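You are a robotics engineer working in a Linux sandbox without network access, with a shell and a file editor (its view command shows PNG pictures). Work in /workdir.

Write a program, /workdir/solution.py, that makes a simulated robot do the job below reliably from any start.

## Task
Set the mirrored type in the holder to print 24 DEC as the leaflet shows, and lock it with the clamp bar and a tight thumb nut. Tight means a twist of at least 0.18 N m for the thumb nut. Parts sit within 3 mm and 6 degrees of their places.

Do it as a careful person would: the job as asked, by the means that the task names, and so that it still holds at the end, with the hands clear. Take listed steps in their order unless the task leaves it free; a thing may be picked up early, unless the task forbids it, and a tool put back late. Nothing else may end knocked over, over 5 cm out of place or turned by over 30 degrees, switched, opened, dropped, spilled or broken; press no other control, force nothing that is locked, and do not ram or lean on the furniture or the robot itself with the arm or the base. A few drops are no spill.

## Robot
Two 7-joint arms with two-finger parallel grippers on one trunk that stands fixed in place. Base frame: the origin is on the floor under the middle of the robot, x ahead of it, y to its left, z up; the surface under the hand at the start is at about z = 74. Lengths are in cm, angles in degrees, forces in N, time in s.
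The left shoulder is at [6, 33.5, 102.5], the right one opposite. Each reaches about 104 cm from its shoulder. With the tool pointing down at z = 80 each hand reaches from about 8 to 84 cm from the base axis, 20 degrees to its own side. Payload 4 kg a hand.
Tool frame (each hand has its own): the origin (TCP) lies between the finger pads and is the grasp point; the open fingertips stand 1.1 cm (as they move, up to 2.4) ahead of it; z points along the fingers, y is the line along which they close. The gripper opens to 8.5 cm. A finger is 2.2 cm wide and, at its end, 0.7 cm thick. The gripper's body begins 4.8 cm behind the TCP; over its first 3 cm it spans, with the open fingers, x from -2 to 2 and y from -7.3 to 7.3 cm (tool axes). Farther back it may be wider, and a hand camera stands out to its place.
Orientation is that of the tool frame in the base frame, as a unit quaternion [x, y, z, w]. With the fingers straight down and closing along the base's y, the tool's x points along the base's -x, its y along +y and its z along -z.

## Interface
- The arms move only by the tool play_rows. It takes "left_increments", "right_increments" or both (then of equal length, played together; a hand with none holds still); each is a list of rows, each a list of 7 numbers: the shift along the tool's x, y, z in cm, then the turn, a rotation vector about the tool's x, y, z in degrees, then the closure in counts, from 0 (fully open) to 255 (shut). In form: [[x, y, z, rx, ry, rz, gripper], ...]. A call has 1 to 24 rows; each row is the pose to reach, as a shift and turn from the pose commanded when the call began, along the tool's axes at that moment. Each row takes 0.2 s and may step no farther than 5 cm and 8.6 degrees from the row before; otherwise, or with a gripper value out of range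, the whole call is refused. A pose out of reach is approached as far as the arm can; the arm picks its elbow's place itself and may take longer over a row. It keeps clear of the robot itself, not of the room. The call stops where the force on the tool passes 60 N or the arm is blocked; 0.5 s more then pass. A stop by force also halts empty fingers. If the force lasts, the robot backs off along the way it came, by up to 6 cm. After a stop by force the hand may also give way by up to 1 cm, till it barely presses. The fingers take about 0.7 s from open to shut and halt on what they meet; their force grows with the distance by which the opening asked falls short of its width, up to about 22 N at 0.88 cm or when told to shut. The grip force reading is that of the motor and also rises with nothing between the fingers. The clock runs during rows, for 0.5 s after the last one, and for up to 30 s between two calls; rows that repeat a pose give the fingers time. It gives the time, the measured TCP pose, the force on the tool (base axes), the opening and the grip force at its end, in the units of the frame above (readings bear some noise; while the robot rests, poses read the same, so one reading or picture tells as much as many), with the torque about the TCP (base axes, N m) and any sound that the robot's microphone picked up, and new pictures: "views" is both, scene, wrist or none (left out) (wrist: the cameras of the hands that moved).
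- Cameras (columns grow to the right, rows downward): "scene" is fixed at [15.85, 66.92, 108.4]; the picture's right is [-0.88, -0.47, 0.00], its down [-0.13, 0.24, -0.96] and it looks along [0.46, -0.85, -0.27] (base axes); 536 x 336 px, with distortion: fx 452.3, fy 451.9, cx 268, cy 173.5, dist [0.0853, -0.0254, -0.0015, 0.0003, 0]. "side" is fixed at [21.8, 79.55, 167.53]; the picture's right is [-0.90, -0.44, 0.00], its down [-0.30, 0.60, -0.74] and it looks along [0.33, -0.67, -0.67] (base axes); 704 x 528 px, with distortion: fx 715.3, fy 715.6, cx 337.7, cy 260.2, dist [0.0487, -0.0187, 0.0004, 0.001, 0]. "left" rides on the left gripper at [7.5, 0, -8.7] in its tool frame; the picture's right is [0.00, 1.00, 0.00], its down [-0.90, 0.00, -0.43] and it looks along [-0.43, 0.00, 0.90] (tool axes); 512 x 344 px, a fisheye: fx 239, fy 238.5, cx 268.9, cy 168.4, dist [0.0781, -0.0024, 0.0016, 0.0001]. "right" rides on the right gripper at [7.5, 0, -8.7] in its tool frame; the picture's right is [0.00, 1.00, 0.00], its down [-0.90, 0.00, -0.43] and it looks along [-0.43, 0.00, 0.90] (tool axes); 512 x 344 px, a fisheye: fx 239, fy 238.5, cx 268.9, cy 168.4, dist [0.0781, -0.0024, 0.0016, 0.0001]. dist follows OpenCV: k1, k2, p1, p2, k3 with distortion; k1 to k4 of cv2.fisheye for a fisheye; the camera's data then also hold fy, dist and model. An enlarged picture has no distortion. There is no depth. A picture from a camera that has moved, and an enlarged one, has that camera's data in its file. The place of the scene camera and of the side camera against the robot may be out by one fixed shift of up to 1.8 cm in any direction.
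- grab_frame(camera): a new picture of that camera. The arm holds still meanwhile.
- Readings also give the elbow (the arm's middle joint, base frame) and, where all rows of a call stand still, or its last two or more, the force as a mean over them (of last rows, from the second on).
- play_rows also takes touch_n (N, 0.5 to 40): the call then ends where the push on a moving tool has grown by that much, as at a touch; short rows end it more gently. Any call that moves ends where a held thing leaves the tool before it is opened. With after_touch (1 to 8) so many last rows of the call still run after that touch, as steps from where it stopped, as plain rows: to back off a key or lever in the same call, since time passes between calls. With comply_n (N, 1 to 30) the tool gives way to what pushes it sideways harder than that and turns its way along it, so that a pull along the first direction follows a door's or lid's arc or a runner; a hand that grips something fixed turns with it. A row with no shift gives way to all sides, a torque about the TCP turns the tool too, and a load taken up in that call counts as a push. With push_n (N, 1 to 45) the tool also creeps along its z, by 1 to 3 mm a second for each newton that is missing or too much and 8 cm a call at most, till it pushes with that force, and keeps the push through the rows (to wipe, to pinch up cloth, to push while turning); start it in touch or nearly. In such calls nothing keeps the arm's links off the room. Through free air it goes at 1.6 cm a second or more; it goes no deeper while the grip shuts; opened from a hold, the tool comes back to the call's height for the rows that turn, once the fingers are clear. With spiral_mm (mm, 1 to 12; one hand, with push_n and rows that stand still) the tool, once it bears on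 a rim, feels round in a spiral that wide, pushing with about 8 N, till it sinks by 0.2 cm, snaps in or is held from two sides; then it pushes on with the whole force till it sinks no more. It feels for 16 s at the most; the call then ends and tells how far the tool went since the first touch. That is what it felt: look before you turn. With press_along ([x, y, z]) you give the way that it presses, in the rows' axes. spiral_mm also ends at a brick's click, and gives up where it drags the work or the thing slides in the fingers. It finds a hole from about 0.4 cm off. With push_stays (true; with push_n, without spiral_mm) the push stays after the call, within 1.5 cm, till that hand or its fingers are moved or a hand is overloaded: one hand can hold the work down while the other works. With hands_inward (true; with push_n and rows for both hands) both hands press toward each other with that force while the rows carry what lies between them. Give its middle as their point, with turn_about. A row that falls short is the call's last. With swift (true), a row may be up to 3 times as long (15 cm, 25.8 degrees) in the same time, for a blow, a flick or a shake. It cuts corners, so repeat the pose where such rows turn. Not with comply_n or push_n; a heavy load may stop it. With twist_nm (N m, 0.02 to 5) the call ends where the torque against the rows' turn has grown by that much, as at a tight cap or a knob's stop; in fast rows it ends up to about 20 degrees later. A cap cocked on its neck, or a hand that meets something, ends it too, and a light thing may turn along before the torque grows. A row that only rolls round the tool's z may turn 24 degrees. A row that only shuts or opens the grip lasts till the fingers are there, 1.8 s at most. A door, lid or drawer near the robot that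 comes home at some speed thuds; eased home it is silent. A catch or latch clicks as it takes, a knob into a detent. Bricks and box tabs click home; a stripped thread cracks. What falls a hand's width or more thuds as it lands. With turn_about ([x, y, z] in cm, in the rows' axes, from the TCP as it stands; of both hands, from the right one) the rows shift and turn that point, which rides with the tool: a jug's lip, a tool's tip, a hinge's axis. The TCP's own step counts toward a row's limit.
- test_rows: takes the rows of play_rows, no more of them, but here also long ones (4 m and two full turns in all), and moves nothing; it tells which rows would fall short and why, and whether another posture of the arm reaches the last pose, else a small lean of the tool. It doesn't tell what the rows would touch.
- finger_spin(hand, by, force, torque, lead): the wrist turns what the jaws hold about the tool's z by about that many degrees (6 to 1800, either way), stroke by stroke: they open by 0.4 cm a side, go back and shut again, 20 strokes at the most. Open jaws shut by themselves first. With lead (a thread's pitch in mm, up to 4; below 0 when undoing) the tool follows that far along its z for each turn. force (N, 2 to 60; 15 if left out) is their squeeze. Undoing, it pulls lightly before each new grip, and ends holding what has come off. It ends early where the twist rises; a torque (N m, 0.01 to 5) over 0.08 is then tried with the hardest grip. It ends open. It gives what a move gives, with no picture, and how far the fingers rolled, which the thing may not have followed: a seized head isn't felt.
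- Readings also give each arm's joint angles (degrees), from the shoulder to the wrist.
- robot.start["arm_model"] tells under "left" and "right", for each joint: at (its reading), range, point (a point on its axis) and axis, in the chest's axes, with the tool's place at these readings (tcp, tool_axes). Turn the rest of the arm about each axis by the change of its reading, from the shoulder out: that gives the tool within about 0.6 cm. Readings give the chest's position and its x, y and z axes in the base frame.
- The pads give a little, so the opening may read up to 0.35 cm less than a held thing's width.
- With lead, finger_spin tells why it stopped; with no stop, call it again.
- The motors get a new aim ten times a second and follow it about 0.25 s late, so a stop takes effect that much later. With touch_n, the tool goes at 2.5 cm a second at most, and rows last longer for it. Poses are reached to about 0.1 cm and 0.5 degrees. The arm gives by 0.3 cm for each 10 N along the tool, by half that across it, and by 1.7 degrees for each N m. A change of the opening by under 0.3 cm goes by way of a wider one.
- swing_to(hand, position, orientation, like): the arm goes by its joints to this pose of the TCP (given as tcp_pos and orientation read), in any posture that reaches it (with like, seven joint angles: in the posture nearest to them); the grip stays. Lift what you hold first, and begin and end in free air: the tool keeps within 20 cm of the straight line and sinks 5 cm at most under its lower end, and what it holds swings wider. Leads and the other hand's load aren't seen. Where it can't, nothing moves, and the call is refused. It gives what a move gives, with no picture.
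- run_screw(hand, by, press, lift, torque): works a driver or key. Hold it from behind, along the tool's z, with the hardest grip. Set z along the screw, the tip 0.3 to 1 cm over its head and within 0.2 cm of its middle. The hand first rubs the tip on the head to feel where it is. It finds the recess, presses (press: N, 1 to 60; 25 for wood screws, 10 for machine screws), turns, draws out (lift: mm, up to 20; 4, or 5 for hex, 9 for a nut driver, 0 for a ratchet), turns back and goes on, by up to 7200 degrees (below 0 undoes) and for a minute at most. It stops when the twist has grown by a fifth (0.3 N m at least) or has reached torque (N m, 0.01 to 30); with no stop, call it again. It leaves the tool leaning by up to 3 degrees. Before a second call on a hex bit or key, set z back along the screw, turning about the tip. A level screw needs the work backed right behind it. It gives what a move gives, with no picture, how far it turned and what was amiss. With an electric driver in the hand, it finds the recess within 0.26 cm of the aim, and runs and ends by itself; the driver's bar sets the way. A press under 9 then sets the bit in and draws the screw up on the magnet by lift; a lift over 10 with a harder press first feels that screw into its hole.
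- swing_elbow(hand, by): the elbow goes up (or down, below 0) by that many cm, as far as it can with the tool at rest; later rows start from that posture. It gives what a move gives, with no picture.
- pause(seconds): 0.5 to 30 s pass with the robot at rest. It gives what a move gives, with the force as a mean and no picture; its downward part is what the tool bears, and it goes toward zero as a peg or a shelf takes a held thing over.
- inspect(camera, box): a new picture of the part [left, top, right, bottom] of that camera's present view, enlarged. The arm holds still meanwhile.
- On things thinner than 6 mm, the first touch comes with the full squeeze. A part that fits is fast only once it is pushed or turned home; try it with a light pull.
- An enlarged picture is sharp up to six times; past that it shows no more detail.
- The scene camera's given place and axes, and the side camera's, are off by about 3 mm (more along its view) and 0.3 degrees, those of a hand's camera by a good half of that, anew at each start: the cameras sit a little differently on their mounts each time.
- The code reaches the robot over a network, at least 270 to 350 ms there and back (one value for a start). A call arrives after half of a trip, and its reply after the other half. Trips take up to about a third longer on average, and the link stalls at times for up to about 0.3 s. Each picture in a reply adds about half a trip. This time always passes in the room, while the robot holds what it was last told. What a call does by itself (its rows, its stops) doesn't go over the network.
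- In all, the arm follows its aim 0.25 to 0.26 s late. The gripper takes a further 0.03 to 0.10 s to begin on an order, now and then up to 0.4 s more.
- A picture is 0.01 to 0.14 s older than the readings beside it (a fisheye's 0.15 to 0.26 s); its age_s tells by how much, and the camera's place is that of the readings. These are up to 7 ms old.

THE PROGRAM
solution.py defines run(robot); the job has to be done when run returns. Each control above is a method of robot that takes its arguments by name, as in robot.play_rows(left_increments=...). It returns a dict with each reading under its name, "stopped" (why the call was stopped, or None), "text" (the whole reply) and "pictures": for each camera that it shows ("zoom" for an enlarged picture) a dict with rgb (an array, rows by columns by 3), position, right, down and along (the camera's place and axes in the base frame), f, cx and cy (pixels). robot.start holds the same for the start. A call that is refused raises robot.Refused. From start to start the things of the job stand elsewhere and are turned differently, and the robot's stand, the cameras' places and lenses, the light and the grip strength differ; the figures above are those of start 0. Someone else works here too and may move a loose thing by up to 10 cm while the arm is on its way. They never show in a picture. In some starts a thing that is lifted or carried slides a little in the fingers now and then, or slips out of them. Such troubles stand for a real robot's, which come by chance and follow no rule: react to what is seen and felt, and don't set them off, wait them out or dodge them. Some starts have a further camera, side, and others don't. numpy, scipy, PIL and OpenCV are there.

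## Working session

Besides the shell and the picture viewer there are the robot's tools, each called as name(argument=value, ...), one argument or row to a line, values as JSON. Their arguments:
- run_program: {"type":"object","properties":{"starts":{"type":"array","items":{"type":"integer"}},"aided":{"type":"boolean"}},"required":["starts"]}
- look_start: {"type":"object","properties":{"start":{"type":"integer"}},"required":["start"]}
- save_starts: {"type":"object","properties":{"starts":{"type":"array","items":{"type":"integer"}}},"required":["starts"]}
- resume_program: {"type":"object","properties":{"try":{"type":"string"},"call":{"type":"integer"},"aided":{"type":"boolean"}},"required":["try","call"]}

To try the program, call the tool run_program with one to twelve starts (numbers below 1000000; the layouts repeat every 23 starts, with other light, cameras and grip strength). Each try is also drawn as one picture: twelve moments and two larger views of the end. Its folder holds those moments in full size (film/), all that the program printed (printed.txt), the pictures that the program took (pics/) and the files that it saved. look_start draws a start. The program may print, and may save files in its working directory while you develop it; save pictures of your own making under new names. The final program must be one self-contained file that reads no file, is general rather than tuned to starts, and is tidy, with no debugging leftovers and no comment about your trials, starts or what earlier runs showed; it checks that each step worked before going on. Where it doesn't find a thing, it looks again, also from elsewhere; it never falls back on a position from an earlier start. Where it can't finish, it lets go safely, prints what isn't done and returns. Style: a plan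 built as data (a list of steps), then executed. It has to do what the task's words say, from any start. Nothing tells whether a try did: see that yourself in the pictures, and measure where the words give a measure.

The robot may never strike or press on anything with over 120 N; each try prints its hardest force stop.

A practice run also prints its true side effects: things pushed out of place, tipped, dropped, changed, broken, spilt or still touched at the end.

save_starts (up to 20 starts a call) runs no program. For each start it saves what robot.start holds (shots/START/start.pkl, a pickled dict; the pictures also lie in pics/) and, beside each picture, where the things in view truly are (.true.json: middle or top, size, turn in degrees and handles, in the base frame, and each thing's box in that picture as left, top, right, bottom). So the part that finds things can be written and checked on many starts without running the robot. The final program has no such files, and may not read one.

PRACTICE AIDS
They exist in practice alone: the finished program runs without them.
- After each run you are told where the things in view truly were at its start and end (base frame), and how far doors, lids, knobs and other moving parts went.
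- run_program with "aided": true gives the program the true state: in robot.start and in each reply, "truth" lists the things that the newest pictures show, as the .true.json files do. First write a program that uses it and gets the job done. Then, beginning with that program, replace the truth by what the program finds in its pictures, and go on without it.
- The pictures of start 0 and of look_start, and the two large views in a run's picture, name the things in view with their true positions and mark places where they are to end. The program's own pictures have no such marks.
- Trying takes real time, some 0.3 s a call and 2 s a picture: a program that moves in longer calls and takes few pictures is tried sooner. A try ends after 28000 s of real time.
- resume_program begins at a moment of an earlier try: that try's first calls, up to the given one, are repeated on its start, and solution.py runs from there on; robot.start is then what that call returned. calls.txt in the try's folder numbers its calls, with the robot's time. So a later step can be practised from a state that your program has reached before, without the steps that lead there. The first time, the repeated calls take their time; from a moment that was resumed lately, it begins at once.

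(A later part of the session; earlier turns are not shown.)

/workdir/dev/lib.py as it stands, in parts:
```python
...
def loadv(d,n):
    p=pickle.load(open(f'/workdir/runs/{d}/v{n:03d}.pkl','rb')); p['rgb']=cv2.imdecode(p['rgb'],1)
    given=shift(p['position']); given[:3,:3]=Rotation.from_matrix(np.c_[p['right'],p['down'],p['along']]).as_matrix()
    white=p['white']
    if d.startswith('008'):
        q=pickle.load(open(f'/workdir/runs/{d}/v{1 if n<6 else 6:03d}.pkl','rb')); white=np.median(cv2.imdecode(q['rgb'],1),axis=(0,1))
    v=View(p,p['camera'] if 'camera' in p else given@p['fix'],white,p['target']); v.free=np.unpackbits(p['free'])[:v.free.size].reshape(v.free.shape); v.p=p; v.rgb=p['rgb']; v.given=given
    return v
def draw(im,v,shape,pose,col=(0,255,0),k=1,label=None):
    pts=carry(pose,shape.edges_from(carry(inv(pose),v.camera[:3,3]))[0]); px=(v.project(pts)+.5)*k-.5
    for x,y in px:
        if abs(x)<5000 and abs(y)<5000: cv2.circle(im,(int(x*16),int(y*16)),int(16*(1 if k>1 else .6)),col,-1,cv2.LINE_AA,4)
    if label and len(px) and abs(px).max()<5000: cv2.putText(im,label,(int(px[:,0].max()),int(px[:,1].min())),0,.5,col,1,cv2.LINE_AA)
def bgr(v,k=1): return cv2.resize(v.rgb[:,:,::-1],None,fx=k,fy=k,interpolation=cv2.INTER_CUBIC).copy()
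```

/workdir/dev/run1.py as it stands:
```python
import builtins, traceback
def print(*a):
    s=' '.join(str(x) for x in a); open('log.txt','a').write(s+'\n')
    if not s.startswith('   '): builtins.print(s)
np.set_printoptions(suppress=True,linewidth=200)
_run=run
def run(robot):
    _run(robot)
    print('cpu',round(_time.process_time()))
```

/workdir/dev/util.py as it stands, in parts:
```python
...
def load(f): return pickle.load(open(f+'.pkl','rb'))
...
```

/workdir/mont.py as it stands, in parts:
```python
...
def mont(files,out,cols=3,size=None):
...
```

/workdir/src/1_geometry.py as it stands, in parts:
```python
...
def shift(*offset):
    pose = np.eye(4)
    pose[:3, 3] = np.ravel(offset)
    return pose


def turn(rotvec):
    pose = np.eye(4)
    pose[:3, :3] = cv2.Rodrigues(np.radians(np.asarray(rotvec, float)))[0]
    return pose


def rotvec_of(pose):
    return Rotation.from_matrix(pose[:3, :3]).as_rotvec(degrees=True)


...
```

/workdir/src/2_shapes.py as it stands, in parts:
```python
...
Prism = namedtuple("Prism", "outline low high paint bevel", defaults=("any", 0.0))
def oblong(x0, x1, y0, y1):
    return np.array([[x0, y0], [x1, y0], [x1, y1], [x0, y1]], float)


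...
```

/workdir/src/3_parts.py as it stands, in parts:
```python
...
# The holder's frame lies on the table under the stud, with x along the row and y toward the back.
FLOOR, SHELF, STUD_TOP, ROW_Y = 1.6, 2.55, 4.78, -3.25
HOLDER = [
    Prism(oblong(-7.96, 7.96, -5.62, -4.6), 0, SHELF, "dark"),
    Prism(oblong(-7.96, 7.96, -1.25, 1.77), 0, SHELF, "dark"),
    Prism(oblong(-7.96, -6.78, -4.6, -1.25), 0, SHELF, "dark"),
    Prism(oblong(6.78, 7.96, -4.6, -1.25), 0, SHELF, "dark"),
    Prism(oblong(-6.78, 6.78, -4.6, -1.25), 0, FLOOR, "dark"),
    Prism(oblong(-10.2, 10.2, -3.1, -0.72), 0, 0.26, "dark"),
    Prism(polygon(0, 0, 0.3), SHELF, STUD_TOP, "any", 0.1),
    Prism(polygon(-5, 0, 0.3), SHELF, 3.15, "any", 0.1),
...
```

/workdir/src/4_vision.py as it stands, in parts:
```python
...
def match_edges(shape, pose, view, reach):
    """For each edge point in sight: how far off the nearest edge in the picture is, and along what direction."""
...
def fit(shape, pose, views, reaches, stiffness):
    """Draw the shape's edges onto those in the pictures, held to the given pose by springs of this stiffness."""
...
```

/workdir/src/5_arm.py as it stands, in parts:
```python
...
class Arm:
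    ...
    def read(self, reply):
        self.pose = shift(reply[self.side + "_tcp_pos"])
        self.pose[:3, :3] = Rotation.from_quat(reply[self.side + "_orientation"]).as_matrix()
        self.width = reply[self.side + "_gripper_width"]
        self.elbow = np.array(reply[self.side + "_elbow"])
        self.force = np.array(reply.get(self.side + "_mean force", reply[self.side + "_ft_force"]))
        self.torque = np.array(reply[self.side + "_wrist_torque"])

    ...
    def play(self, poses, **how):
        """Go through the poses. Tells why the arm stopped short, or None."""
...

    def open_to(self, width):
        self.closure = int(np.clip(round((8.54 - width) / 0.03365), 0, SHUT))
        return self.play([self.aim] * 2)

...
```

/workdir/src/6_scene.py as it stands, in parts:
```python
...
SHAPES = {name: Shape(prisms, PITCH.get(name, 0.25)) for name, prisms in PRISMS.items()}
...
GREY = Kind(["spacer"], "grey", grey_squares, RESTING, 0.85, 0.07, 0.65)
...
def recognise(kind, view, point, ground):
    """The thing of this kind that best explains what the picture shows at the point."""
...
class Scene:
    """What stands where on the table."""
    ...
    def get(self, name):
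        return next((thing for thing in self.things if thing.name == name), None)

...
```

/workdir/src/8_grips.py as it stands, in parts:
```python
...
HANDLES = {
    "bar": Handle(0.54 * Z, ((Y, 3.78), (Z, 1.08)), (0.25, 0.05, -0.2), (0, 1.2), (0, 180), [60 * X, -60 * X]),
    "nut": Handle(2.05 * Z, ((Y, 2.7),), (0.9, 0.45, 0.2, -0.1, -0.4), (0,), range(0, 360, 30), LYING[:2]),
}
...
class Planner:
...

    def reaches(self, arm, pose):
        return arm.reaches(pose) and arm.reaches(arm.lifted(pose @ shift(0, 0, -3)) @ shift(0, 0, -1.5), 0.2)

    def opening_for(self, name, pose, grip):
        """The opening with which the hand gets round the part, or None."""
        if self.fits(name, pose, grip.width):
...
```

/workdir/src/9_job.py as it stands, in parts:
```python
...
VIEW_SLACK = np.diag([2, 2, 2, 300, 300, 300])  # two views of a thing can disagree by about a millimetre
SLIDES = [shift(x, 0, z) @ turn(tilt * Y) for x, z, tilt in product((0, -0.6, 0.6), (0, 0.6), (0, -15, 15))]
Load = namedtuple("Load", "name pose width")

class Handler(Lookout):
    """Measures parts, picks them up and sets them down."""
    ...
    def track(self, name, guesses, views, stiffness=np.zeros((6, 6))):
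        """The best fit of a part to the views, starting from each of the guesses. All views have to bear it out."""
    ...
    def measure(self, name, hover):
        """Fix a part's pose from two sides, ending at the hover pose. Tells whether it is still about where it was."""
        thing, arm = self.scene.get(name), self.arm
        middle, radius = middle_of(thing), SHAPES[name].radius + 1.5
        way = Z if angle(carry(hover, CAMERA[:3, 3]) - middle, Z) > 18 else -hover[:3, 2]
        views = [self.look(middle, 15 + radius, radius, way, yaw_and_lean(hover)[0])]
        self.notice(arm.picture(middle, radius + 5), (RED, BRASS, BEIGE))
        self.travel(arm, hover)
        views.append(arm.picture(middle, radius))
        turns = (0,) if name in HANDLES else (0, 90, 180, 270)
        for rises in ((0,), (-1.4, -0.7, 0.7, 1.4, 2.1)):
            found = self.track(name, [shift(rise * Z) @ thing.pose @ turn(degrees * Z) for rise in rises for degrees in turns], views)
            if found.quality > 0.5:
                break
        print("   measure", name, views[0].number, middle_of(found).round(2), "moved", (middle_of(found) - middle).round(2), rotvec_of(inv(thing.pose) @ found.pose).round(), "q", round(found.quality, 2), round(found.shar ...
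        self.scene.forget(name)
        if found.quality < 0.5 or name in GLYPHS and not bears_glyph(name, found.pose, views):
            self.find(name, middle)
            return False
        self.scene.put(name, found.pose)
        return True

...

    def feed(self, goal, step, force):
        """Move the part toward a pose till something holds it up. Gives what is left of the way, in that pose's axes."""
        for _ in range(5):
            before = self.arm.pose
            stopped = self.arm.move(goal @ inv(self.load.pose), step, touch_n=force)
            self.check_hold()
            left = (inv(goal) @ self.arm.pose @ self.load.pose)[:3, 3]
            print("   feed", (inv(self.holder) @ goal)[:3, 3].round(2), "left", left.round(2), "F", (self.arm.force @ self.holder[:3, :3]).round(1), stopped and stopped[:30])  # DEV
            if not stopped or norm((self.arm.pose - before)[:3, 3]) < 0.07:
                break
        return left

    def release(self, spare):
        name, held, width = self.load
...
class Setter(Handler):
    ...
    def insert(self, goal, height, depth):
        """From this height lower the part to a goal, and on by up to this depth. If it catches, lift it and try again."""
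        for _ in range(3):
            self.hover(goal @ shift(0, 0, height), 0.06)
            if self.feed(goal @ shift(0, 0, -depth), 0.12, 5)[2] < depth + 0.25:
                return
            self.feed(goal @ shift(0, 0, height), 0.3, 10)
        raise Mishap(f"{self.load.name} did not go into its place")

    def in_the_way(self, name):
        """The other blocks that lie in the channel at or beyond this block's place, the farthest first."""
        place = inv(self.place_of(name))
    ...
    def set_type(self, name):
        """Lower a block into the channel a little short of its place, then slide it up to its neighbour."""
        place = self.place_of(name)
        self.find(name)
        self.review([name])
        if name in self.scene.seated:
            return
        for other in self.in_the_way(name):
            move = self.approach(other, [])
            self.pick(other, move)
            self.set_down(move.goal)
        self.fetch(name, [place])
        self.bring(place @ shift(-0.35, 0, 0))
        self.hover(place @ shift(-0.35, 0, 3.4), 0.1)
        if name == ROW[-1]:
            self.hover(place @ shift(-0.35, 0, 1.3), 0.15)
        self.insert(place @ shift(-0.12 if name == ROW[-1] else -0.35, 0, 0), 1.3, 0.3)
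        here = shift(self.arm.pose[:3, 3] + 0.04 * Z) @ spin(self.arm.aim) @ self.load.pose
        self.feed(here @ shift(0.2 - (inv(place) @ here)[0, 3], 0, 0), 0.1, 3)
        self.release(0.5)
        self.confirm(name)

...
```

run_program(
  starts=[29,31],
)

```text
start 29: the program ran to its end; ended at 304 s after 179 calls; force stops 0; side effects: wd nut is still touched; picture: runs/022_start29/film.png
truly, at the start (base frame, cm): letter c block middle [63.8, -8.0, 75.5], turned -71.0 degrees; letter d block middle [78.5, 21.9, 75.5], turned -85.0 degrees; letter e block middle [73.5, 1.1, 75.5], turned -75.0 degrees; figure two block middle [52.2, -6.5, 75.5], turned 35.0 degrees; blank spacer middle [73.8, -18.0, 75.2], turned 83.0 degrees; figure four block middle [52.2, -36.8, 75.5], turned -115.0 degrees; clamp bar middle [72.7, 13.7, 74.5], turned -95.0 degrees; thumb nut middle [46.7, 0.8, 75.3], turned 92.0 degrees; letter a block middle [55.3, 21.5, 76.1], turned -88.0 degrees; letter n block middle [55.3, 33.5, 76.1], turned -87.0 degrees; figure five block middle [55.3, -16.5, 76.1], turned -87.0 degrees; figure six block middle [61.9, -25.5, 76.1], turned -85.0 degrees
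truly, at the end (base frame, cm): letter c block middle [63.8, -8.0, 75.5], turned -71.0 degrees; letter d block middle [78.5, 21.9, 75.5], turned -85.0 degrees; letter e block middle [73.5, 1.1, 75.5], turned -75.0 degrees; figure two block middle [52.2, -6.5, 75.5], turned 35.0 degrees; blank spacer middle [73.8, -18.0, 75.2], turned 83.0 degrees; figure four block middle [52.2, -36.8, 75.5], turned -115.0 degrees; clamp bar middle [72.7, 13.7, 74.5], turned -95.0 degrees; thumb nut middle [61.7, 2.5, 80.6], turned -135.0 degrees; figure five block middle [55.3, -16.5, 76.1], turned -87.0 degrees; letter a block middle [55.3, 21.5, 76.1], turned -88.0 degrees; leaflet middle [87.1, -5.2, 87.3], turned -91.0 degrees; letter n block middle [55.3, 33.5, 76.1], turned -87.0 degrees; figure six block middle [61.9, -25.5, 76.1], turned -85.0 degrees
right holder [61.73  2.49 74.  ] home [61.72  2.49 82.71] -150 held [0.01 0.   3.56] fix [ 0.13  0.11 -0.09]
(0, 0) IN  [-0.03  0.01] [-0.04 -0.02  0.56] [-0.01  0.    0.48]
(0.08, 0) --- [0.12 0.07] [0.14 0.08 0.26] [0.12 0.06 0.26]
(0.16, 0) --- [0.17 0.05] [ 0.2  -0.05  0.26] [0.18 0.02 0.25]
(0.24, 0) --- [ 0.23 -0.03] [0.26 0.01 0.26] [ 0.21 -0.01  0.26]
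(-0.08, 0) IN  [-0.07 -0.  ] [-0.13 -0.01  0.71] [-0.13 -0.01  0.69]
(-0.16, 0) IN  [-0.14 -0.1 ] [-0.15 -0.05  0.66] [-0.15 -0.05  0.65]
(-0.24, 0) IN  [-0.29 -0.1 ] [-0.13 -0.04  0.56] [-0.14 -0.03  0.59]
(0, 0.08) --- [-0.01  0.17] [0.04 0.12 0.25] [0.04 0.11 0.26]
(0, 0.16) in2 [0.02 0.09] [0.05 0.11 0.24] [-0.07  0.04  0.76]
(0, 0.24) --- [0.03 0.2 ] [0.07 0.22 0.24] [0.06 0.23 0.24]
(0, -0.08) --- [-0.04 -0.07] [-0.03 -0.15  0.26] [-0.05 -0.1   0.31]
(0, -0.16) --- [-0.02 -0.14] [-0.03 -0.14  0.23] [-0.03 -0.14  0.23]
(0, -0.24) --- [-0.01 -0.26] [ 0.03 -0.22  0.27] [ 0.03 -0.22  0.27]
spiral (0.25, 0.1) [-0.06 -0.02  0.96] nd): it sank and bears again, or i [-0.16 -0.38  4.14]
spiral (-0.2, -0.2) [-0.09 -0.01  0.97] nd): it sank and bears again, or i [-0.51  0.37  4.35]
held [0.   0.   3.55] [  -0.  -179.9   -0. ]

start 31: the program ran to its end; ended at 271 s after 163 calls; force stops 0; side effects: wd nut is still touched; picture: runs/022_start31/film.png
truly, at the start (base frame, cm): letter c block middle [59.1, -13.5, 75.5], turned 34.0 degrees; letter d block middle [45.1, 21.7, 75.5], turned 75.0 degrees; letter e block middle [66.2, 17.6, 76.1], turned -151.0 degrees; figure two block middle [60.4, -30.3, 76.1], turned 37.0 degrees; blank spacer middle [79.9, -20.8, 75.2], turned -11.0 degrees; figure four block middle [62.7, -35.7, 76.1], turned -92.0 degrees; clamp bar middle [49.8, 4.2, 74.5], turned 142.0 degrees; thumb nut middle [73.8, -13.7, 75.3], turned -152.0 degrees; figure five block middle [60.3, -21.5, 76.1], turned -87.0 degrees; letter a block middle [60.3, 16.5, 76.1], turned -88.0 degrees; letter n block middle [60.3, 28.5, 76.1], turned -87.0 degrees; figure six block middle [66.9, -30.5, 76.1], turned -85.0 degrees
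truly, at the end (base frame, cm): letter c block middle [59.1, -13.5, 75.5], turned 34.0 degrees; letter d block middle [45.1, 21.7, 75.5], turned 75.0 degrees; letter e block middle [66.2, 17.6, 76.1], turned -151.0 degrees; figure two block middle [60.4, -30.3, 76.1], turned 37.0 degrees; blank spacer middle [79.9, -20.8, 75.2], turned -11.0 degrees; figure four block middle [62.7, -35.7, 76.1], turned -92.0 degrees; clamp bar middle [49.8, 4.2, 74.5], turned 142.0 degrees; thumb nut middle [66.8, -2.5, 80.5], turned -45.0 degrees; figure five block middle [60.3, -21.5, 76.1], turned -87.0 degrees; letter a block middle [60.3, 16.5, 76.1], turned -88.0 degrees; leaflet middle [94.2, -10.4, 87.3], turned -89.0 degrees; figure six block middle [66.9, -30.5, 76.1], turned -85.0 degrees; letter n block middle [60.3, 28.5, 76.1], turned -87.0 degrees
right holder [66.72 -2.53 74.  ] home [66.7  -2.53 82.64] -150 held [0.01 0.   3.49] fix [ 0.01 -0.23  0.23]
(0, 0) in2 [0.02 0.01] [-0.01 -0.03  0.34] [ 0.01 -0.04  0.62]
(0.08, 0) --- [0.04 0.01] [ 0.02 -0.02  0.27] [ 0.02 -0.03  0.26]
(0.16, 0) --- [ 0.2  -0.03] [ 0.19 -0.01  0.18] [ 0.2  -0.03  0.18]
(0.24, 0) --- [0.26 0.04] [0.28 0.04 0.2 ] [0.25 0.02 0.19]
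(-0.08, 0) IN  [-0.1  -0.06] [-0.1  -0.06  0.76] [-0.07 -0.06  0.71]
(-0.16, 0) IN  [-0.18  0.03] [-0.14 -0.02  0.64] [-0.14 -0.02  0.6 ]
(-0.24, 0) IN  [-0.22  0.01] [-0.13 -0.03  0.66] [-0.13 -0.03  0.67]
(0, 0.08) --- [0.01 0.06] [0.1  0.06 0.19] [0.03 0.08 0.2 ]
(0, 0.16) --- [-0.01  0.16] [0.03 0.15 0.18] [0.03 0.14 0.18]
(0, 0.24) --- [0.01 0.23] [0.03 0.24 0.19] [0.03 0.24 0.19]
(0, -0.08) IN  [ 0.02 -0.11] [-0.06 -0.06  0.75] [-0.05 -0.06  0.73]
(0, -0.16) in2 [ 0.03 -0.17] [-0.03 -0.14  0.25] [-0.09 -0.08  0.78]
(0, -0.24) --- [-0.01 -0.21] [ 0.01 -0.21  0.2 ] [ 0.03 -0.21  0.2 ]
spiral (0.25, 0.1) [-0.06 -0.03  0.92] nd): it sank and bears again, or i [-0.47 -0.77  4.  ]
spiral (-0.2, -0.2) [-0.07 -0.02  0.9 ] nd): it sank and bears again, or i [0.29 0.21 3.74]
held [0.02 0.   3.49] [ -0.  179.9   0. ]
```

```bash
cd /workdir; for d in runs/020_start* runs/019_start* runs/017_start{0,3,5}; do echo "$d H: $(grep '   holder' $d/log.txt | sed -e 's/ *holder \(\[[^]]*\]\).*/\1/' | tr '\n' ' ') nut: $(grep 'measure nut' $d/log.txt | tail -1 | sed -e 's/.*nut [0-9]* \(\[[^]]*\]\).*/\1/') spin: $(grep '   spin' $d/log.txt | tail -1 | sed -e 's/.*\[/[/') bar: $(grep 'seat bar' $d/log.txt | tail -1 | sed -e 's/.*bar [0-9]* \(\[[^]]*\]\).*/\1/')"; done; for d in runs/020_start*; do grep -E 'feed \[ *-?0\. +-?0\. +3\.87' $d/log.txt | sed -e 's/.*left \(\[[^]]*\]\) F.*/\1/' | tr '\n' ' '; echo; done; python - <<'EOF'
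import json,glob
for f in sorted(glob.glob('/workdir/shots/*/pics/*side*.true.json'))[:12]:
    d=json.load(open(f))
    th=d if isinstance(d,list) else d.get('things',d)
    print(f, [ (t.get('name'),t.get('middle'),t.get('top')) for t in th if 'hold' in t.get('name','') or 'stud' in t.get('name','')])
EOF
```

```text
runs/020_start24 H: [61.76 12.49 74.  ] [61.76 12.51 74.  ]  nut: [61.66 12.51 79.56] spin: [-0.02 -0.06  7.83] bar: [ 0.   -0.05  0.05]
runs/020_start25 H: [66.72  7.51 74.  ] [66.75  7.52 74.  ]  nut: [66.64  7.54 79.58] spin: [ 0.09 -0.06  7.88] bar: [-0.03 -0.06  0.04]
runs/020_start27 H: [71.74 -7.5  74.  ] [71.73 -7.48 74.  ]  nut: [71.7  -7.57 79.6 ] spin: [ 0.01 -0.02  7.72] bar: [-0.02 -0.01  0.1 ]
runs/020_start29 H: [61.72  2.5  74.  ] [61.74  2.49 74.  ]  nut: [61.61  2.54 79.58] spin: [ 0.03 -0.08  8.13] bar: [-0.01 -0.02  0.03]
runs/020_start30 H: [61.76  2.45 74.  ] [61.76  2.48 74.  ]  nut: [61.66  2.42 79.57] spin: [-0.01 -0.08  7.91] bar: [-0.    0.    0.01]
runs/020_start31 H: [66.71 -2.53 74.  ] [66.73 -2.53 74.  ]  nut: [66.63 -2.57 79.55] spin: [-0.02 -0.04  7.59] bar: [ 0.05 -0.05  0.02]
runs/020_start32 H: [61.72 12.49 74.  ] [61.72 12.5  74.  ]  nut: [61.62 12.57 79.61] spin: [ 0.02 -0.01  7.89] bar: [-0.01  0.03 -0.01]
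runs/020_start34 H: [61.7  12.47 74.  ] [61.72 12.48 74.  ]  nut: [61.6  12.48 79.57] spin: [-0.02 -0.01  7.81] bar: [ 0.02 -0.03  0.04]
runs/019_start10 H: [61.73  2.52 74.  ] [61.73  2.53 74.  ]  nut: [61.68  2.42 79.58] spin: [ 0.05 -0.03  7.7 ] bar: [0.01 0.   0.03]
runs/019_start7 H: [61.7   2.47 74.  ] [61.7   2.48 74.  ]  nut: [61.65  2.41 79.59] spin: [-0.   -0.03  7.55] bar: [-0.02 -0.03  0.02]
runs/017_start0 H: [61.71  2.53 74.  ] [61.72  2.49 74.  ]  nut: [61.59  2.41 79.58] spin: [ 0.09 -0.11  7.69] bar: [-0.05 -0.04  0.03]
runs/017_start3 H: [66.72  2.5  74.  ] [66.73  2.54 74.  ]  nut: [66.62  2.54 79.56] spin: [ 0.02 -0.01  7.71] bar: [ 0.02 -0.08  0.04]
runs/017_start5 H: [66.72 -2.52 74.  ] [66.74 -2.48 74.  ]  nut: [66.65 -2.57 79.6 ] spin: [ 0.03 -0.06  7.6 ] bar: [-0.01 -0.09  0.01]
[ 0.02 -0.    0.19] 
[-0.02  0.03  0.12] 
[-0.04 -0.08  0.26] 
[0.06 0.03 0.03] 
[0.01 0.16 1.08] [-0.    0.16  1.08] [ 0.05 -0.01  0.13] 
[ 0.   -0.01  0.13] 
[-0.01 -0.04 -0.  ] 
[-0.01  0.   -0.02] 
/workdir/shots/0/pics/000_side.true.json []
/workdir/shots/1/pics/000_side.true.json []
/workdir/shots/10/pics/000_side.true.json []
/workdir/shots/11/pics/000_side.true.json []
/workdir/shots/2/pics/000_side.true.json []
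/workdir/shots/3/pics/000_side.true.json []
/workdir/shots/4/pics/000_side.true.json []
/workdir/shots/5/pics/000_side.true.json []
/workdir/shots/6/pics/000_side.true.json []
/workdir/shots/7/pics/000_side.true.json []
/workdir/shots/8/pics/000_side.true.json []
/workdir/shots/9/pics/000_side.true.json []
```

```bash
cd /workdir; python - <<'EOF'
import re
def sub(f,a,b):
    s=open(f).read(); assert s.count(a)==1,(f,a,s.count(a)); open(f,'w').write(s.replace(a,b))
f='src/2_shapes.py'
sub(f,"1.6, 2.55, 4.78, -3.25","1.6, 2.55, 4.78, -3.18")
sub(f,"""    Prism(oblong(-7.96, 7.96, -5.62, -4.6), 0, SHELF, "dark"),
    Prism(oblong(-7.96, 7.96, -1.25, 1.77), 0, SHELF, "dark"),
    Prism(oblong(-7.96, -6.78, -4.6, -1.25), 0, SHELF, "dark"),
    Prism(oblong(6.78, 7.96, -4.6, -1.25), 0, SHELF, "dark"),
    Prism(oblong(-6.78, 6.78, -4.6, -1.25), 0, FLOOR, "dark"),
    Prism(oblong(-10.2, 10.2, -3.1, -0.72), 0, 0.26, "dark"),
""","""    Prism(oblong(-7.96, 7.96, -5.55, -4.53), 0, SHELF, "dark"),
    Prism(oblong(-7.96, 7.96, -1.18, 1.84), 0, SHELF, "dark"),
    Prism(oblong(-7.96, -6.78, -4.53, -1.18), 0, SHELF, "dark"),
    Prism(oblong(6.78, 7.96, -4.53, -1.18), 0, SHELF, "dark"),
    Prism(oblong(-6.78, 6.78, -4.53, -1.18), 0, FLOOR, "dark"),
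    Prism(oblong(-10.2, 10.2, -3.03, -0.65), 0, 0.26, "dark"),
""")
f='src/8_grips.py'
sub(f,"""    def reaches(self, arm, pose):
        return arm.reaches(pose) and""","""    def reaches(self, arm, pose):
        \"\"\"Whether the arm gets down to the pose and up again, short of where the other one waits.\"\"\"
        if abs(pose[1, 3] - arm.shoulder[1]) > 54:
            return False
        return arm.reaches(pose) and""")
f='src/9_job.py'
sub(f,"""        turns = (0,) if name in HANDLES else (0, 90, 180, 270)
        for rises in ((0,), (-1.4, -0.7, 0.7, 1.4, 2.1)):
            found = self.track(name, [shift(rise * Z) @ thing.pose @ turn(degrees * Z) for rise in rises for degrees in turns], views)
            if found.quality > 0.5:
                break
""","""        guesses = [thing.pose] if name in HANDLES else [thing.pose @ turn(degrees * Z) for degrees in (0, 90, 180, 270)]
        found = self.track(name, guesses, views)
        if found.quality < 0.7 and name == "spacer":
            found = self.track(name, [found.pose @ tumble for tumble in TUMBLES], views)
        if found.quality < 0.5:
            found = self.track(name, [shift(rise * Z) @ guess for rise in RISES for guess in guesses], views)
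""")
sub(f,"""Load = namedtuple(""","""TUMBLES = [shift(1.2 * Z) @ turn(way) @ shift(-1.2 * Z) for way in Rotation.create_group("O").as_rotvec(degrees=True)]
RISES = (-1.4, -0.7, 0.7, 1.4, 2.1)
Load = namedtuple(""")
sub(f,"""            if self.feed(goal @ shift(0, 0, -depth), 0.12, 5)[2] < depth + 0.25:
                return
""","""            self.feed(goal @ shift(0, 0, -depth), 0.12, 5)
            if self.way_left(goal)[2] > 0.25 and self.load.name == "nut":
                self.arm.feel_for_hole()
                print("   spiral", self.way_left(goal).round(2), self.arm.force)  # DEV
            if self.way_left(goal)[2] < 0.25:
                return
""")
sub(f,"""    def feed(self, goal, step, force):
        \"\"\"Move the part toward a pose till something holds it up. Gives what is left of the way, in that pose's axes.\"\"\"
""","""    def way_left(self, goal):
        \"\"\"Where the part is, in the axes of its goal.\"\"\"
        return (inv(goal) @ self.arm.pose @ self.load.pose)[:3, 3]

    def feed(self, goal, step, force):
        \"\"\"Move the part toward a pose till something holds it up. Gives what is left of the way.\"\"\"
""")
sub(f,"""            left = (inv(goal) @ self.arm.pose @ self.load.pose)[:3, 3]
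            print("   feed", (inv(self.holder) @ goal)[:3, 3].round(2), "left", left.round(2),""","""            print("   feed", (inv(self.holder) @ goal)[:3, 3].round(2), "left", self.way_left(goal).round(2),""")
sub(f,"""                break
        return left
""","""                break
        return self.way_left(goal)
""")
sub(f,"""        self.feed(here @ shift(0.2 - (inv(place) @ here)[0, 3], 0, 0), 0.1, 3)
""","""        for force in (3, 6):
            if self.feed(here @ shift(0.2 - (inv(place) @ here)[0, 3], 0, 0), 0.1, force)[0] > -0.4:
                break
""")
f='src/5_arm.py'
sub(f,"""    def open_to(self, width):""","""    def feel_for_hole(self):
        \"\"\"Press straight down and feel round in a spiral, till what the hand holds sinks.\"\"\"
        self.play([self.aim] * 2, push_n=5, spiral_mm=4, press_along=[float(-v) for v in self.aim[2, :3]])

    def open_to(self, width):""")
EOF
grep -n "3\.95\|ROW_Y" src/*.py | head; dev/build.sh dev/run1.py; cat dev/run3.py
```

```text
src/3_parts.py:27:FLOOR, SHELF, STUD_TOP, ROW_Y = 1.6, 2.55, 4.78, -3.25
src/6_scene.py:144:                height = max(height, FLOOR if abs(y - ROW_Y) < 1 else SHELF)
src/9_job.py:7:PLACES = {**{name: shift(END_WALL - 1.1 - 2.2 * slot, ROW_Y, FLOOR) for slot, name in enumerate(ROW)},
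# practice only: let go of parts on the way, to exercise the recovery
import collections as _c
_rng=np.random.default_rng(int(_time.time())%100000)
_drops=_c.Counter(); _bring=Handler.bring
MOST_MISHAPS=40
def _dropping(self, goal):
    name=self.load.name; arm=self.arm
    if _drops[name]<DROPS.get(name,1) and norm((goal-self.place_of(name))[:2,3])<1.5:
        _drops[name]+=1
        end=goal@inv(self.load.pose)
        for _ in range(50):
            t=min(1,_rng.uniform(.2,1.15)); yaw=yaw_and_lean(arm.aim)[0]
            pose=arm.lifted(shift(arm.aim[:3,3]*(1-t)+t*end[:3,3])@tool_turn(yaw,_rng.uniform(0,45)*heading(_rng.uniform(0,360))),self.outline())
            if arm.reaches(pose,2) and self.misses_leaflet(pose): break
        self.travel(arm,pose,self.outline())
        print('DROP',name,(inv(self.holder)@arm.pose@self.load.pose)[:3,3].round(1))
        arm.open_to(8.5); arm.shut()
    return _bring(self, goal)
Handler.bring=_dropping
DROPS={'nut':3,'bar':2,'spacer':2}Traceback (most recent call last):
  File "<stdin>", line 5, in <module>
  File "<stdin>", line 3, in sub
AssertionError: ('src/2_shapes.py', '1.6, 2.55, 4.78, -3.25', 0)
```

```bash
cd /workdir; cat > dev/ed.py <<'EOF'
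def sub(f,a,b):
    f='/workdir/src/'+f
    s=open(f).read(); assert s.count(a)==1,(f,a,s.count(a)); open(f,'w').write(s.replace(a,b))
EOF
cd dev; python - <<'EOF'
from ed import sub
f='3_parts.py'
sub(f,"1.6, 2.55, 4.78, -3.25","1.6, 2.55, 4.78, -3.18")
sub(f,"""    Prism(oblong(-7.96, 7.96, -5.62, -4.6), 0, SHELF, "dark"),
    Prism(oblong(-7.96, 7.96, -1.25, 1.77), 0, SHELF, "dark"),
    Prism(oblong(-7.96, -6.78, -4.6, -1.25), 0, SHELF, "dark"),
    Prism(oblong(6.78, 7.96, -4.6, -1.25), 0, SHELF, "dark"),
    Prism(oblong(-6.78, 6.78, -4.6, -1.25), 0, FLOOR, "dark"),
    Prism(oblong(-10.2, 10.2, -3.1, -0.72), 0, 0.26, "dark"),
""","""    Prism(oblong(-7.96, 7.96, -5.55, -4.53), 0, SHELF, "dark"),
    Prism(oblong(-7.96, 7.96, -1.18, 1.84), 0, SHELF, "dark"),
    Prism(oblong(-7.96, -6.78, -4.53, -1.18), 0, SHELF, "dark"),
    Prism(oblong(6.78, 7.96, -4.53, -1.18), 0, SHELF, "dark"),
    Prism(oblong(-6.78, 6.78, -4.53, -1.18), 0, FLOOR, "dark"),
    Prism(oblong(-10.2, 10.2, -3.03, -0.65), 0, 0.26, "dark"),
""")
f='8_grips.py'
sub(f,"""    def reaches(self, arm, pose):
        return arm.reaches(pose) and""","""    def reaches(self, arm, pose):
        \"\"\"Whether the arm gets down to the pose and up again, short of where the other one waits.\"\"\"
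        if abs(pose[1, 3] - arm.shoulder[1]) > 54:
            return False
        return arm.reaches(pose) and""")
f='9_job.py'
sub(f,"""        turns = (0,) if name in HANDLES else (0, 90, 180, 270)
        for rises in ((0,), (-1.4, -0.7, 0.7, 1.4, 2.1)):
            found = self.track(name, [shift(rise * Z) @ thing.pose @ turn(degrees * Z) for rise in rises for degrees in turns], views)
            if found.quality > 0.5:
                break
""","""        guesses = [thing.pose] if name in HANDLES else [thing.pose @ turn(degrees * Z) for degrees in (0, 90, 180, 270)]
        found = self.track(name, guesses, views)
        if found.quality < 0.7 and name == "spacer":
            found = self.track(name, [found.pose @ tumble for tumble in TUMBLES], views)
        if found.quality < 0.5:
            found = self.track(name, [shift(rise * Z) @ guess for rise in RISES for guess in guesses], views)
""")
sub(f,"""Load = namedtuple(""","""TUMBLES = [shift(1.2 * Z) @ turn(way) @ shift(-1.2 * Z) for way in Rotation.create_group("O").as_rotvec(degrees=True)]
RISES = (-1.4, -0.7, 0.7, 1.4, 2.1)
Load = namedtuple(""")
sub(f,"""            if self.feed(goal @ shift(0, 0, -depth), 0.12, 5)[2] < depth + 0.25:
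                return
""","""            self.feed(goal @ shift(0, 0, -depth), 0.12, 5)
            if self.way_left(goal)[2] > 0.25 and self.load.name == "nut":
                self.arm.feel_for_hole()
                print("   spiral", self.way_left(goal).round(2), self.arm.force)  # DEV
            if self.way_left(goal)[2] < 0.25:
                return
""")
sub(f,"""    def feed(self, goal, step, force):
        \"\"\"Move the part toward a pose till something holds it up. Gives what is left of the way, in that pose's axes.\"\"\"
""","""    def way_left(self, goal):
        \"\"\"Where the part is, in the axes of its goal.\"\"\"
        return (inv(goal) @ self.arm.pose @ self.load.pose)[:3, 3]

    def feed(self, goal, step, force):
        \"\"\"Move the part toward a pose till something holds it up. Gives what is left of the way.\"\"\"
""")
sub(f,"""            left = (inv(goal) @ self.arm.pose @ self.load.pose)[:3, 3]
            print("   feed", (inv(self.holder) @ goal)[:3, 3].round(2), "left", left.round(2),""","""            print("   feed", (inv(self.holder) @ goal)[:3, 3].round(2), "left", self.way_left(goal).round(2),""")
sub(f,"""                break
        return left
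""","""                break
        return self.way_left(goal)
""")
sub(f,"""        self.feed(here @ shift(0.2 - (inv(place) @ here)[0, 3], 0, 0), 0.1, 3)
""","""        for force in (3, 6):
            if self.feed(here @ shift(0.2 - (inv(place) @ here)[0, 3], 0, 0), 0.1, force)[0] > -0.4:
                break
""")
f='5_arm.py'
sub(f,"""    def open_to(self, width):""","""    def feel_for_hole(self):
        \"\"\"Press straight down and feel round in a spiral, till what the hand holds sinks.\"\"\"
        self.play([self.aim] * 2, push_n=5, spiral_mm=4, press_along=[float(-v) for v in self.aim[2, :3]])

    def open_to(self, width):""")
EOF
cd ..; dev/build.sh dev/run1.py; cat dev/t18.py; cat dev/lib.py dev/fake.py | head -80
```

```text
from fake import *
d='018_start9'
v=loadv(d,64); p=min(RED.clues(v),key=lambda c:norm(c-v.target)); t=recognise(RED,v,p,74.6); print(t.name,middle_of(t),t.quality)
views=[loadv(d,65),loadv(d,67)]; ims=[]
sh=SHAPES['2']
for deg in (0,180):
    pose=fit(sh,t.pose@turn(deg*Z),views,REACHES,np.zeros((6,6)))
    for w in views:
        q=fit(sh,pose,[w],(.12,.06),VIEW_SLACK)
        sp,pa=sh.spots_from(carry(inv(q),w.eye)); px=w.project(carry(q,sp)).round().astype(int)
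        print(deg,carry(pose,sh.middle),np.round(rate(sh,q,w,.05,.5),2),np.round(rate(sh,q,w,.05,0),2),[(PAINTS[k],(pa==k).sum(),w.paints[k,px[pa==k,1],px[pa==k,0]].mean().round(2)) for k in set(pa)])
        im=bgr(w,1); draw(im,w,sh,q,k=1); ims.append(im)
mont(ims,'../tmp/a.png',4,400)
import sys,glob,pickle,json,time,cv2,numpy as np
sys.path.insert(0,'/workdir')
from mont import mont
exec(''.join(open(f).read() for f in sorted(glob.glob('/workdir/src/[1-9]*.py'))))
NAMES={'letter %s block'%c:c.upper() for c in 'acden'}
NAMES.update({'figure two block':'2','figure four block':'4','figure five block':'5','figure six block':'6','blank spacer':'spacer','clamp bar':'bar','thumb nut':'nut'})
def truth(s):
    T={}
    for f in glob.glob(f'/workdir/shots/{s}/pics/*.true.json'):
        for o in json.load(open(f))['things']: T[NAMES.get(o['name'],o['name'])]=o
    return T
def true_pose(n,o):
    c={'spacer':(0,.3,1.2),'bar':(0,0,.54),'nut':(0,0,1.35)}.get(n,(0,.3,1.5))
    return shift(o['centre'])@turn(o['yaw']*Z)@shift(-np.array(c))
def loadv(d,n):
    p=pickle.load(open(f'/workdir/runs/{d}/v{n:03d}.pkl','rb')); p['rgb']=cv2.imdecode(p['rgb'],1)
    given=shift(p['position']); given[:3,:3]=Rotation.from_matrix(np.c_[p['right'],p['down'],p['along']]).as_matrix()
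    white=p['white']
    if d.startswith('008'):
        q=pickle.load(open(f'/workdir/runs/{d}/v{1 if n<6 else 6:03d}.pkl','rb')); white=np.median(cv2.imdecode(q['rgb'],1),axis=(0,1))
    v=View(p,p['camera'] if 'camera' in p else given@p['fix'],white,p['target']); v.free=np.unpackbits(p['free'])[:v.free.size].reshape(v.free.shape); v.p=p; v.rgb=p['rgb']; v.given=given
    return v
def draw(im,v,shape,pose,col=(0,255,0),k=1,label=None):
    pts=carry(pose,shape.edges_from(carry(inv(pose),v.camera[:3,3]))[0]); px=(v.project(pts)+.5)*k-.5
    for x,y in px:
        if abs(x)<5000 and abs(y)<5000: cv2.circle(im,(int(x*16),int(y*16)),int(16*(1 if k>1 else .6)),col,-1,cv2.LINE_AA,4)
    if label and len(px) and abs(px).max()<5000: cv2.putText(im,label,(int(px[:,0].max()),int(px[:,1].min())),0,.5,col,1,cv2.LINE_AA)
def bgr(v,k=1): return cv2.resize(v.rgb[:,:,::-1],None,fx=k,fy=k,interpolation=cv2.INTER_CUBIC).copy()
from lib import *
np.set_printoptions(suppress=True,linewidth=200,precision=2)
class FakeRobot:
    def __init__(s,n): s.start=pickle.load(open(f'/workdir/shots/{n}/start.pkl','rb'))
def world(n,stud):
    r=FakeRobot(n); arms={s:Arm(r,s) for s in ('left','right')}; sc=Scene()
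    sc.seat('holder',shift(*stud,TABLE)@turn(-90*Z))
    return arms,sc,Planner(arms,sc)
```

```bash
cd /workdir/dev; cat > t19.py <<'EOF'
from fake import *
import re
h=Handler.__new__(Handler); h.scene=Scene()
for d in ['020_start30','020_start27','020_start25']:
  for l in open(f'../runs/{d}/log.txt'):
    m=re.match(r' +measure spacer (\d+) .* q ([\d.]+)',l)
    if not m: continue
    n=int(m[1]); views=[loadv(d,n),loadv(d,n+2)]
    t=recognise(GREY,views[0],views[0].target,74)
    f0=h.track('spacer',[t.pose],views)
    t0=time.time(); res=[]
    for k in (3,7,12,20):
        f=h.track('spacer',[f0.pose@TUMBLES[k]],views)
        g=h.track('spacer',[f.pose@tb for tb in TUMBLES],views)
        res.append((round(float(f.quality),2),round(float(g.quality),2),round(float(norm(rotvec_of(inv(g.pose)@f0.pose))))))
    print(d,n,m[2],round(f0.quality,2),f0.pose[2,:3],res,round((time.time()-t0)/4,1))
EOF
python t19.py
```

```text
020_start30 56 0.6 0.6 [ 0.01  0.   -1.  ] [(0.6, 0.78, 180), (0.49, 0.78, 180), (0.74, 0.78, 180), (0.49, 0.78, 180)] 1.2
020_start30 60 0.58 0.73 [-1.    0.05  0.05] [(0.72, 0.74, 0), (0.44, 0.74, 0), (0.68, 0.74, 0), (0.48, 0.73, 0)] 1.2
020_start30 63 0.62 0.83 [-1.    0.03  0.01] [(0.83, 0.83, 0), (0.47, 0.83, 0), (0.72, 0.83, 0), (0.46, 0.83, 0)] 1.0
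020_start30 66 0.6 0.83 [-1.   -0.   -0.03] [(0.83, 0.83, 0), (0.47, 0.83, 0), (0.67, 0.83, 0), (0.44, 0.83, 0)] 0.9
020_start30 69 0.63 0.82 [-1.    0.03  0.  ] [(0.82, 0.82, 0), (0.47, 0.82, 0), (0.72, 0.82, 0), (0.39, 0.82, 0)] 1.4
020_start30 72 0.55 0.83 [-1.    0.   -0.03] [(0.83, 0.83, 0), (0.45, 0.83, 0), (0.66, 0.83, 0), (0.44, 0.83, 0)] 1.1
020_start30 75 0.63 0.83 [-1.    0.03 -0.  ] [(0.83, 0.83, 0), (0.38, 0.83, 0), (0.72, 0.83, 0), (0.39, 0.83, 0)] 1.1
020_start30 82 0.77 0.77 [-1.    0.   -0.01] [(0.77, 0.77, 0), (0.44, 0.77, 0), (0.6, 0.77, 0), (0.55, 0.77, 0)] 1.0
020_start30 86 0.79 0.79 [-0.03 -0.01  1.  ] [(0.79, 0.77, 90), (0.47, 0.77, 90), (0.57, 0.77, 90), (0.57, 0.77, 90)] 1.2
020_start27 53 0.68 0.68 [0.35 0.01 0.94] [(0.68, 0.68, 0), (0.47, 0.68, 0), (0.51, 0.68, 0), (0.54, 0.68, 0)] 1.1
020_start27 60 0.73 0.73 [0.   0.01 1.  ] [(0.73, 0.73, 180), (0.57, 0.73, 180), (0.55, 0.73, 180), (0.51, 0.73, 180)] 1.2
020_start25 55 0.85 0.85 [0.01 0.16 0.99] [(0.85, 0.85, 0), (0.41, 0.85, 0), (0.55, 0.85, 0), (0.57, 0.85, 0)] 1.3
```

```bash
cd /workdir/dev; cat > t20.py <<'EOF'
from fake import *
import re,os
h=Handler.__new__(Handler); h.scene=Scene()
ims=[]
for d in sorted(os.listdir('../runs')):
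  if d<'016' or not os.path.exists(f'../runs/{d}/log.txt'): continue
  for l in open(f'../runs/{d}/log.txt'):
    m=re.match(r' +measure spacer (\d+) .* q ([\d.]+)',l)
    if not m or d=='020_start30' and 60<int(m[1])<80: continue
    n=int(m[1]); 
    k=n+1
    while True:
        v=loadv(d,k); k+=1
        if v.p['radius']==loadv(d,n).p['radius']: break
    views=[loadv(d,n),v]
    t=recognise(GREY,views[0],views[0].target,74)
    f0=h.track('spacer',[t.pose@tb for tb in TUMBLES],views)
    fs=[h.track('spacer',[f0.pose@tb],views) for tb in TUMBLES]
    def sc(f):
        out=[]
        for w in views:
            q=fit(SHAPES['spacer'],f.pose,[w],(.12,.06),VIEW_SLACK); mt=match_edges(SHAPES['spacer'],q,w,.1)
            out.append((mt.weight*np.exp(-.5*(mt.miss/.05)**2)).sum())
        return np.mean(out)
    rows=sorted([(round(float(f.quality),2),round(float(sc(f))),round(float(norm(rotvec_of(inv(f.pose)@f0.pose))))) for f in fs])[::-1][:4]
    print(d,n,m[2],f0.pose[2,:3].round(1),round(float(f0.quality),2),rows)
    for w in views:
        im=bgr(w,1); draw(im,w,SHAPES['spacer'],f0.pose,k=1); ims.append(im)
mont(ims,'../tmp/a.png',10,190)
EOF
python t20.py
```

```text
016_start0 56 0.71 [0.2 0.1 1. ] 0.74 [(0.78, 65, 90), (0.76, 65, 180), (0.74, 75, 0), (0.68, 58, 180)]
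016_start11 50 0.83 [-0.  0.  1.] 0.82 [(0.82, 72, 0), (0.82, 62, 90), (0.8, 62, 180), (0.69, 61, 180)]
016_start11 60 0.71 [0. 0. 1.] 0.76 [(0.76, 58, 0), (0.74, 47, 90), (0.73, 49, 180), (0.64, 44, 180)]
016_start4 51 0.59 [ 0.3 -0.   0.9] 0.67 [(0.67, 70, 0), (0.63, 61, 180), (0.63, 54, 92), (0.62, 57, 90)]
017_start0 59 0.79 [0.2 0.1 1. ] 0.79 [(0.79, 77, 0), (0.79, 66, 89), (0.78, 66, 180), (0.69, 65, 180)]
017_start3 56 0.85 [ 0. -0.  1.] 0.85 [(0.85, 59, 0), (0.81, 48, 90), (0.8, 46, 180), (0.73, 44, 180)]
017_start4 54 0.66 [0.3 0.  0.9] 0.66 [(0.67, 55, 92), (0.66, 70, 0), (0.62, 58, 91), (0.61, 61, 180)]
017_start5 54 0.88 [0. 0. 1.] 0.88 [(0.88, 61, 0), (0.84, 50, 90), (0.82, 48, 180), (0.76, 45, 180)]
018_start4 146 0.89 [0.3 0.  0.9] 0.89 [(0.89, 76, 0), (0.83, 64, 90), (0.81, 64, 180), (0.74, 65, 180)]
018_start4 153 0.81 [1. 0. 0.] 0.8 [(0.81, 73, 0), (0.68, 70, 179), (0.68, 63, 179), (0.68, 61, 180)]
018_start4 157 0.82 [ 1.  0. -0.] 0.82 [(0.82, 54, 0), (0.73, 48, 180), (0.7, 43, 118), (0.7, 42, 122)]
018_start4 161 0.75 [-0. -0.  1.] 0.75 [(0.75, 56, 0), (0.73, 46, 90), (0.7, 43, 180), (0.67, 41, 179)]
018_start4 168 0.8 [-1. -0. -0.] 0.8 [(0.8, 55, 0), (0.76, 45, 180), (0.67, 50, 122), (0.67, 45, 180)]
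018_start4 172 0.85 [-0. -1. -0.] 0.82 [(0.85, 58, 91), (0.82, 47, 0), (0.8, 48, 180), (0.74, 45, 180)]
018_start9 137 0.82 [0. 0. 1.] 0.82 [(0.82, 58, 0), (0.79, 48, 90), (0.78, 46, 180), (0.72, 45, 180)]
019_start10 68 0.91 [ 1.  0. -0.] 0.9 [(0.9, 57, 0), (0.79, 52, 180), (0.78, 53, 180), (0.71, 51, 90)]
019_start10 71 0.87 [ 1. -0. -0.] 0.87 [(0.87, 74, 0), (0.8, 64, 180), (0.8, 63, 90), (0.75, 67, 180)]
019_start10 75 0.92 [0. 0. 1.] 0.92 [(0.92, 62, 0), (0.87, 49, 180), (0.85, 51, 90), (0.78, 45, 180)]
019_start7 63 0.75 [-0. -1. -0.] 0.73 [(0.75, 56, 180), (0.72, 45, 0), (0.71, 47, 180), (0.64, 41, 89)]
020_start24 53 0.14 [-0. -1.  0.] 0.13 [(0.17, 31, 170), (0.15, 21, 95), (0.14, 27, 178), (0.14, 26, 90)]
020_start24 58 0.71 [0. 0. 1.] 0.71 [(0.71, 54, 0), (0.68, 44, 90), (0.68, 43, 180), (0.63, 40, 180)]
020_start25 55 0.85 [0.  0.2 1. ] 0.85 [(0.85, 74, 0), (0.79, 57, 92), (0.75, 57, 180), (0.69, 59, 180)]
020_start27 53 0.68 [0.3 0.  0.9] 0.68 [(0.68, 71, 0), (0.65, 63, 180), (0.64, 60, 91), (0.63, 55, 92)]
020_start27 60 0.73 [-0. -1.  0.] 0.73 [(0.73, 57, 180), (0.73, 49, 0), (0.71, 46, 180), (0.64, 42, 90)]
020_start29 58 0.82 [ 0. -1. -0.] 0.84 [(0.84, 47, 0), (0.82, 55, 180), (0.82, 46, 180), (0.73, 42, 90)]
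020_start29 62 0.7 [-0.  0.  1.] 0.7 [(0.7, 57, 0), (0.68, 45, 180), (0.66, 47, 90), (0.63, 43, 180)]
020_start30 56 0.6 [-0.  0.  1.] 0.78 [(0.78, 60, 0), (0.74, 49, 90), (0.74, 48, 179), (0.62, 46, 180)]
020_start30 60 0.58 [-1.   0.1  0. ] 0.73 [(0.72, 54, 0), (0.68, 45, 90), (0.65, 43, 179), (0.64, 38, 122)]
020_start30 82 0.77 [-1.  0. -0.] 0.77 [(0.77, 55, 0), (0.7, 43, 178), (0.69, 52, 116), (0.68, 51, 124)]
020_start30 86 0.79 [-0. -1. -0.] 0.77 [(0.79, 56, 90), (0.77, 46, 0), (0.74, 47, 180), (0.66, 41, 180)]
020_start31 52 0.83 [ 0. -1. -0.] 0.81 [(0.83, 58, 180), (0.81, 49, 0), (0.8, 47, 180), (0.7, 50, 90)]
020_start32 51 0.83 [-0.  0.  1.] 0.83 [(0.83, 57, 0), (0.78, 46, 90), (0.76, 47, 180), (0.69, 44, 180)]
020_start34 52 0.86 [-0.  0.  1.] 0.86 [(0.86, 59, 0), (0.82, 49, 180), (0.82, 48, 91), (0.71, 50, 180)]
```

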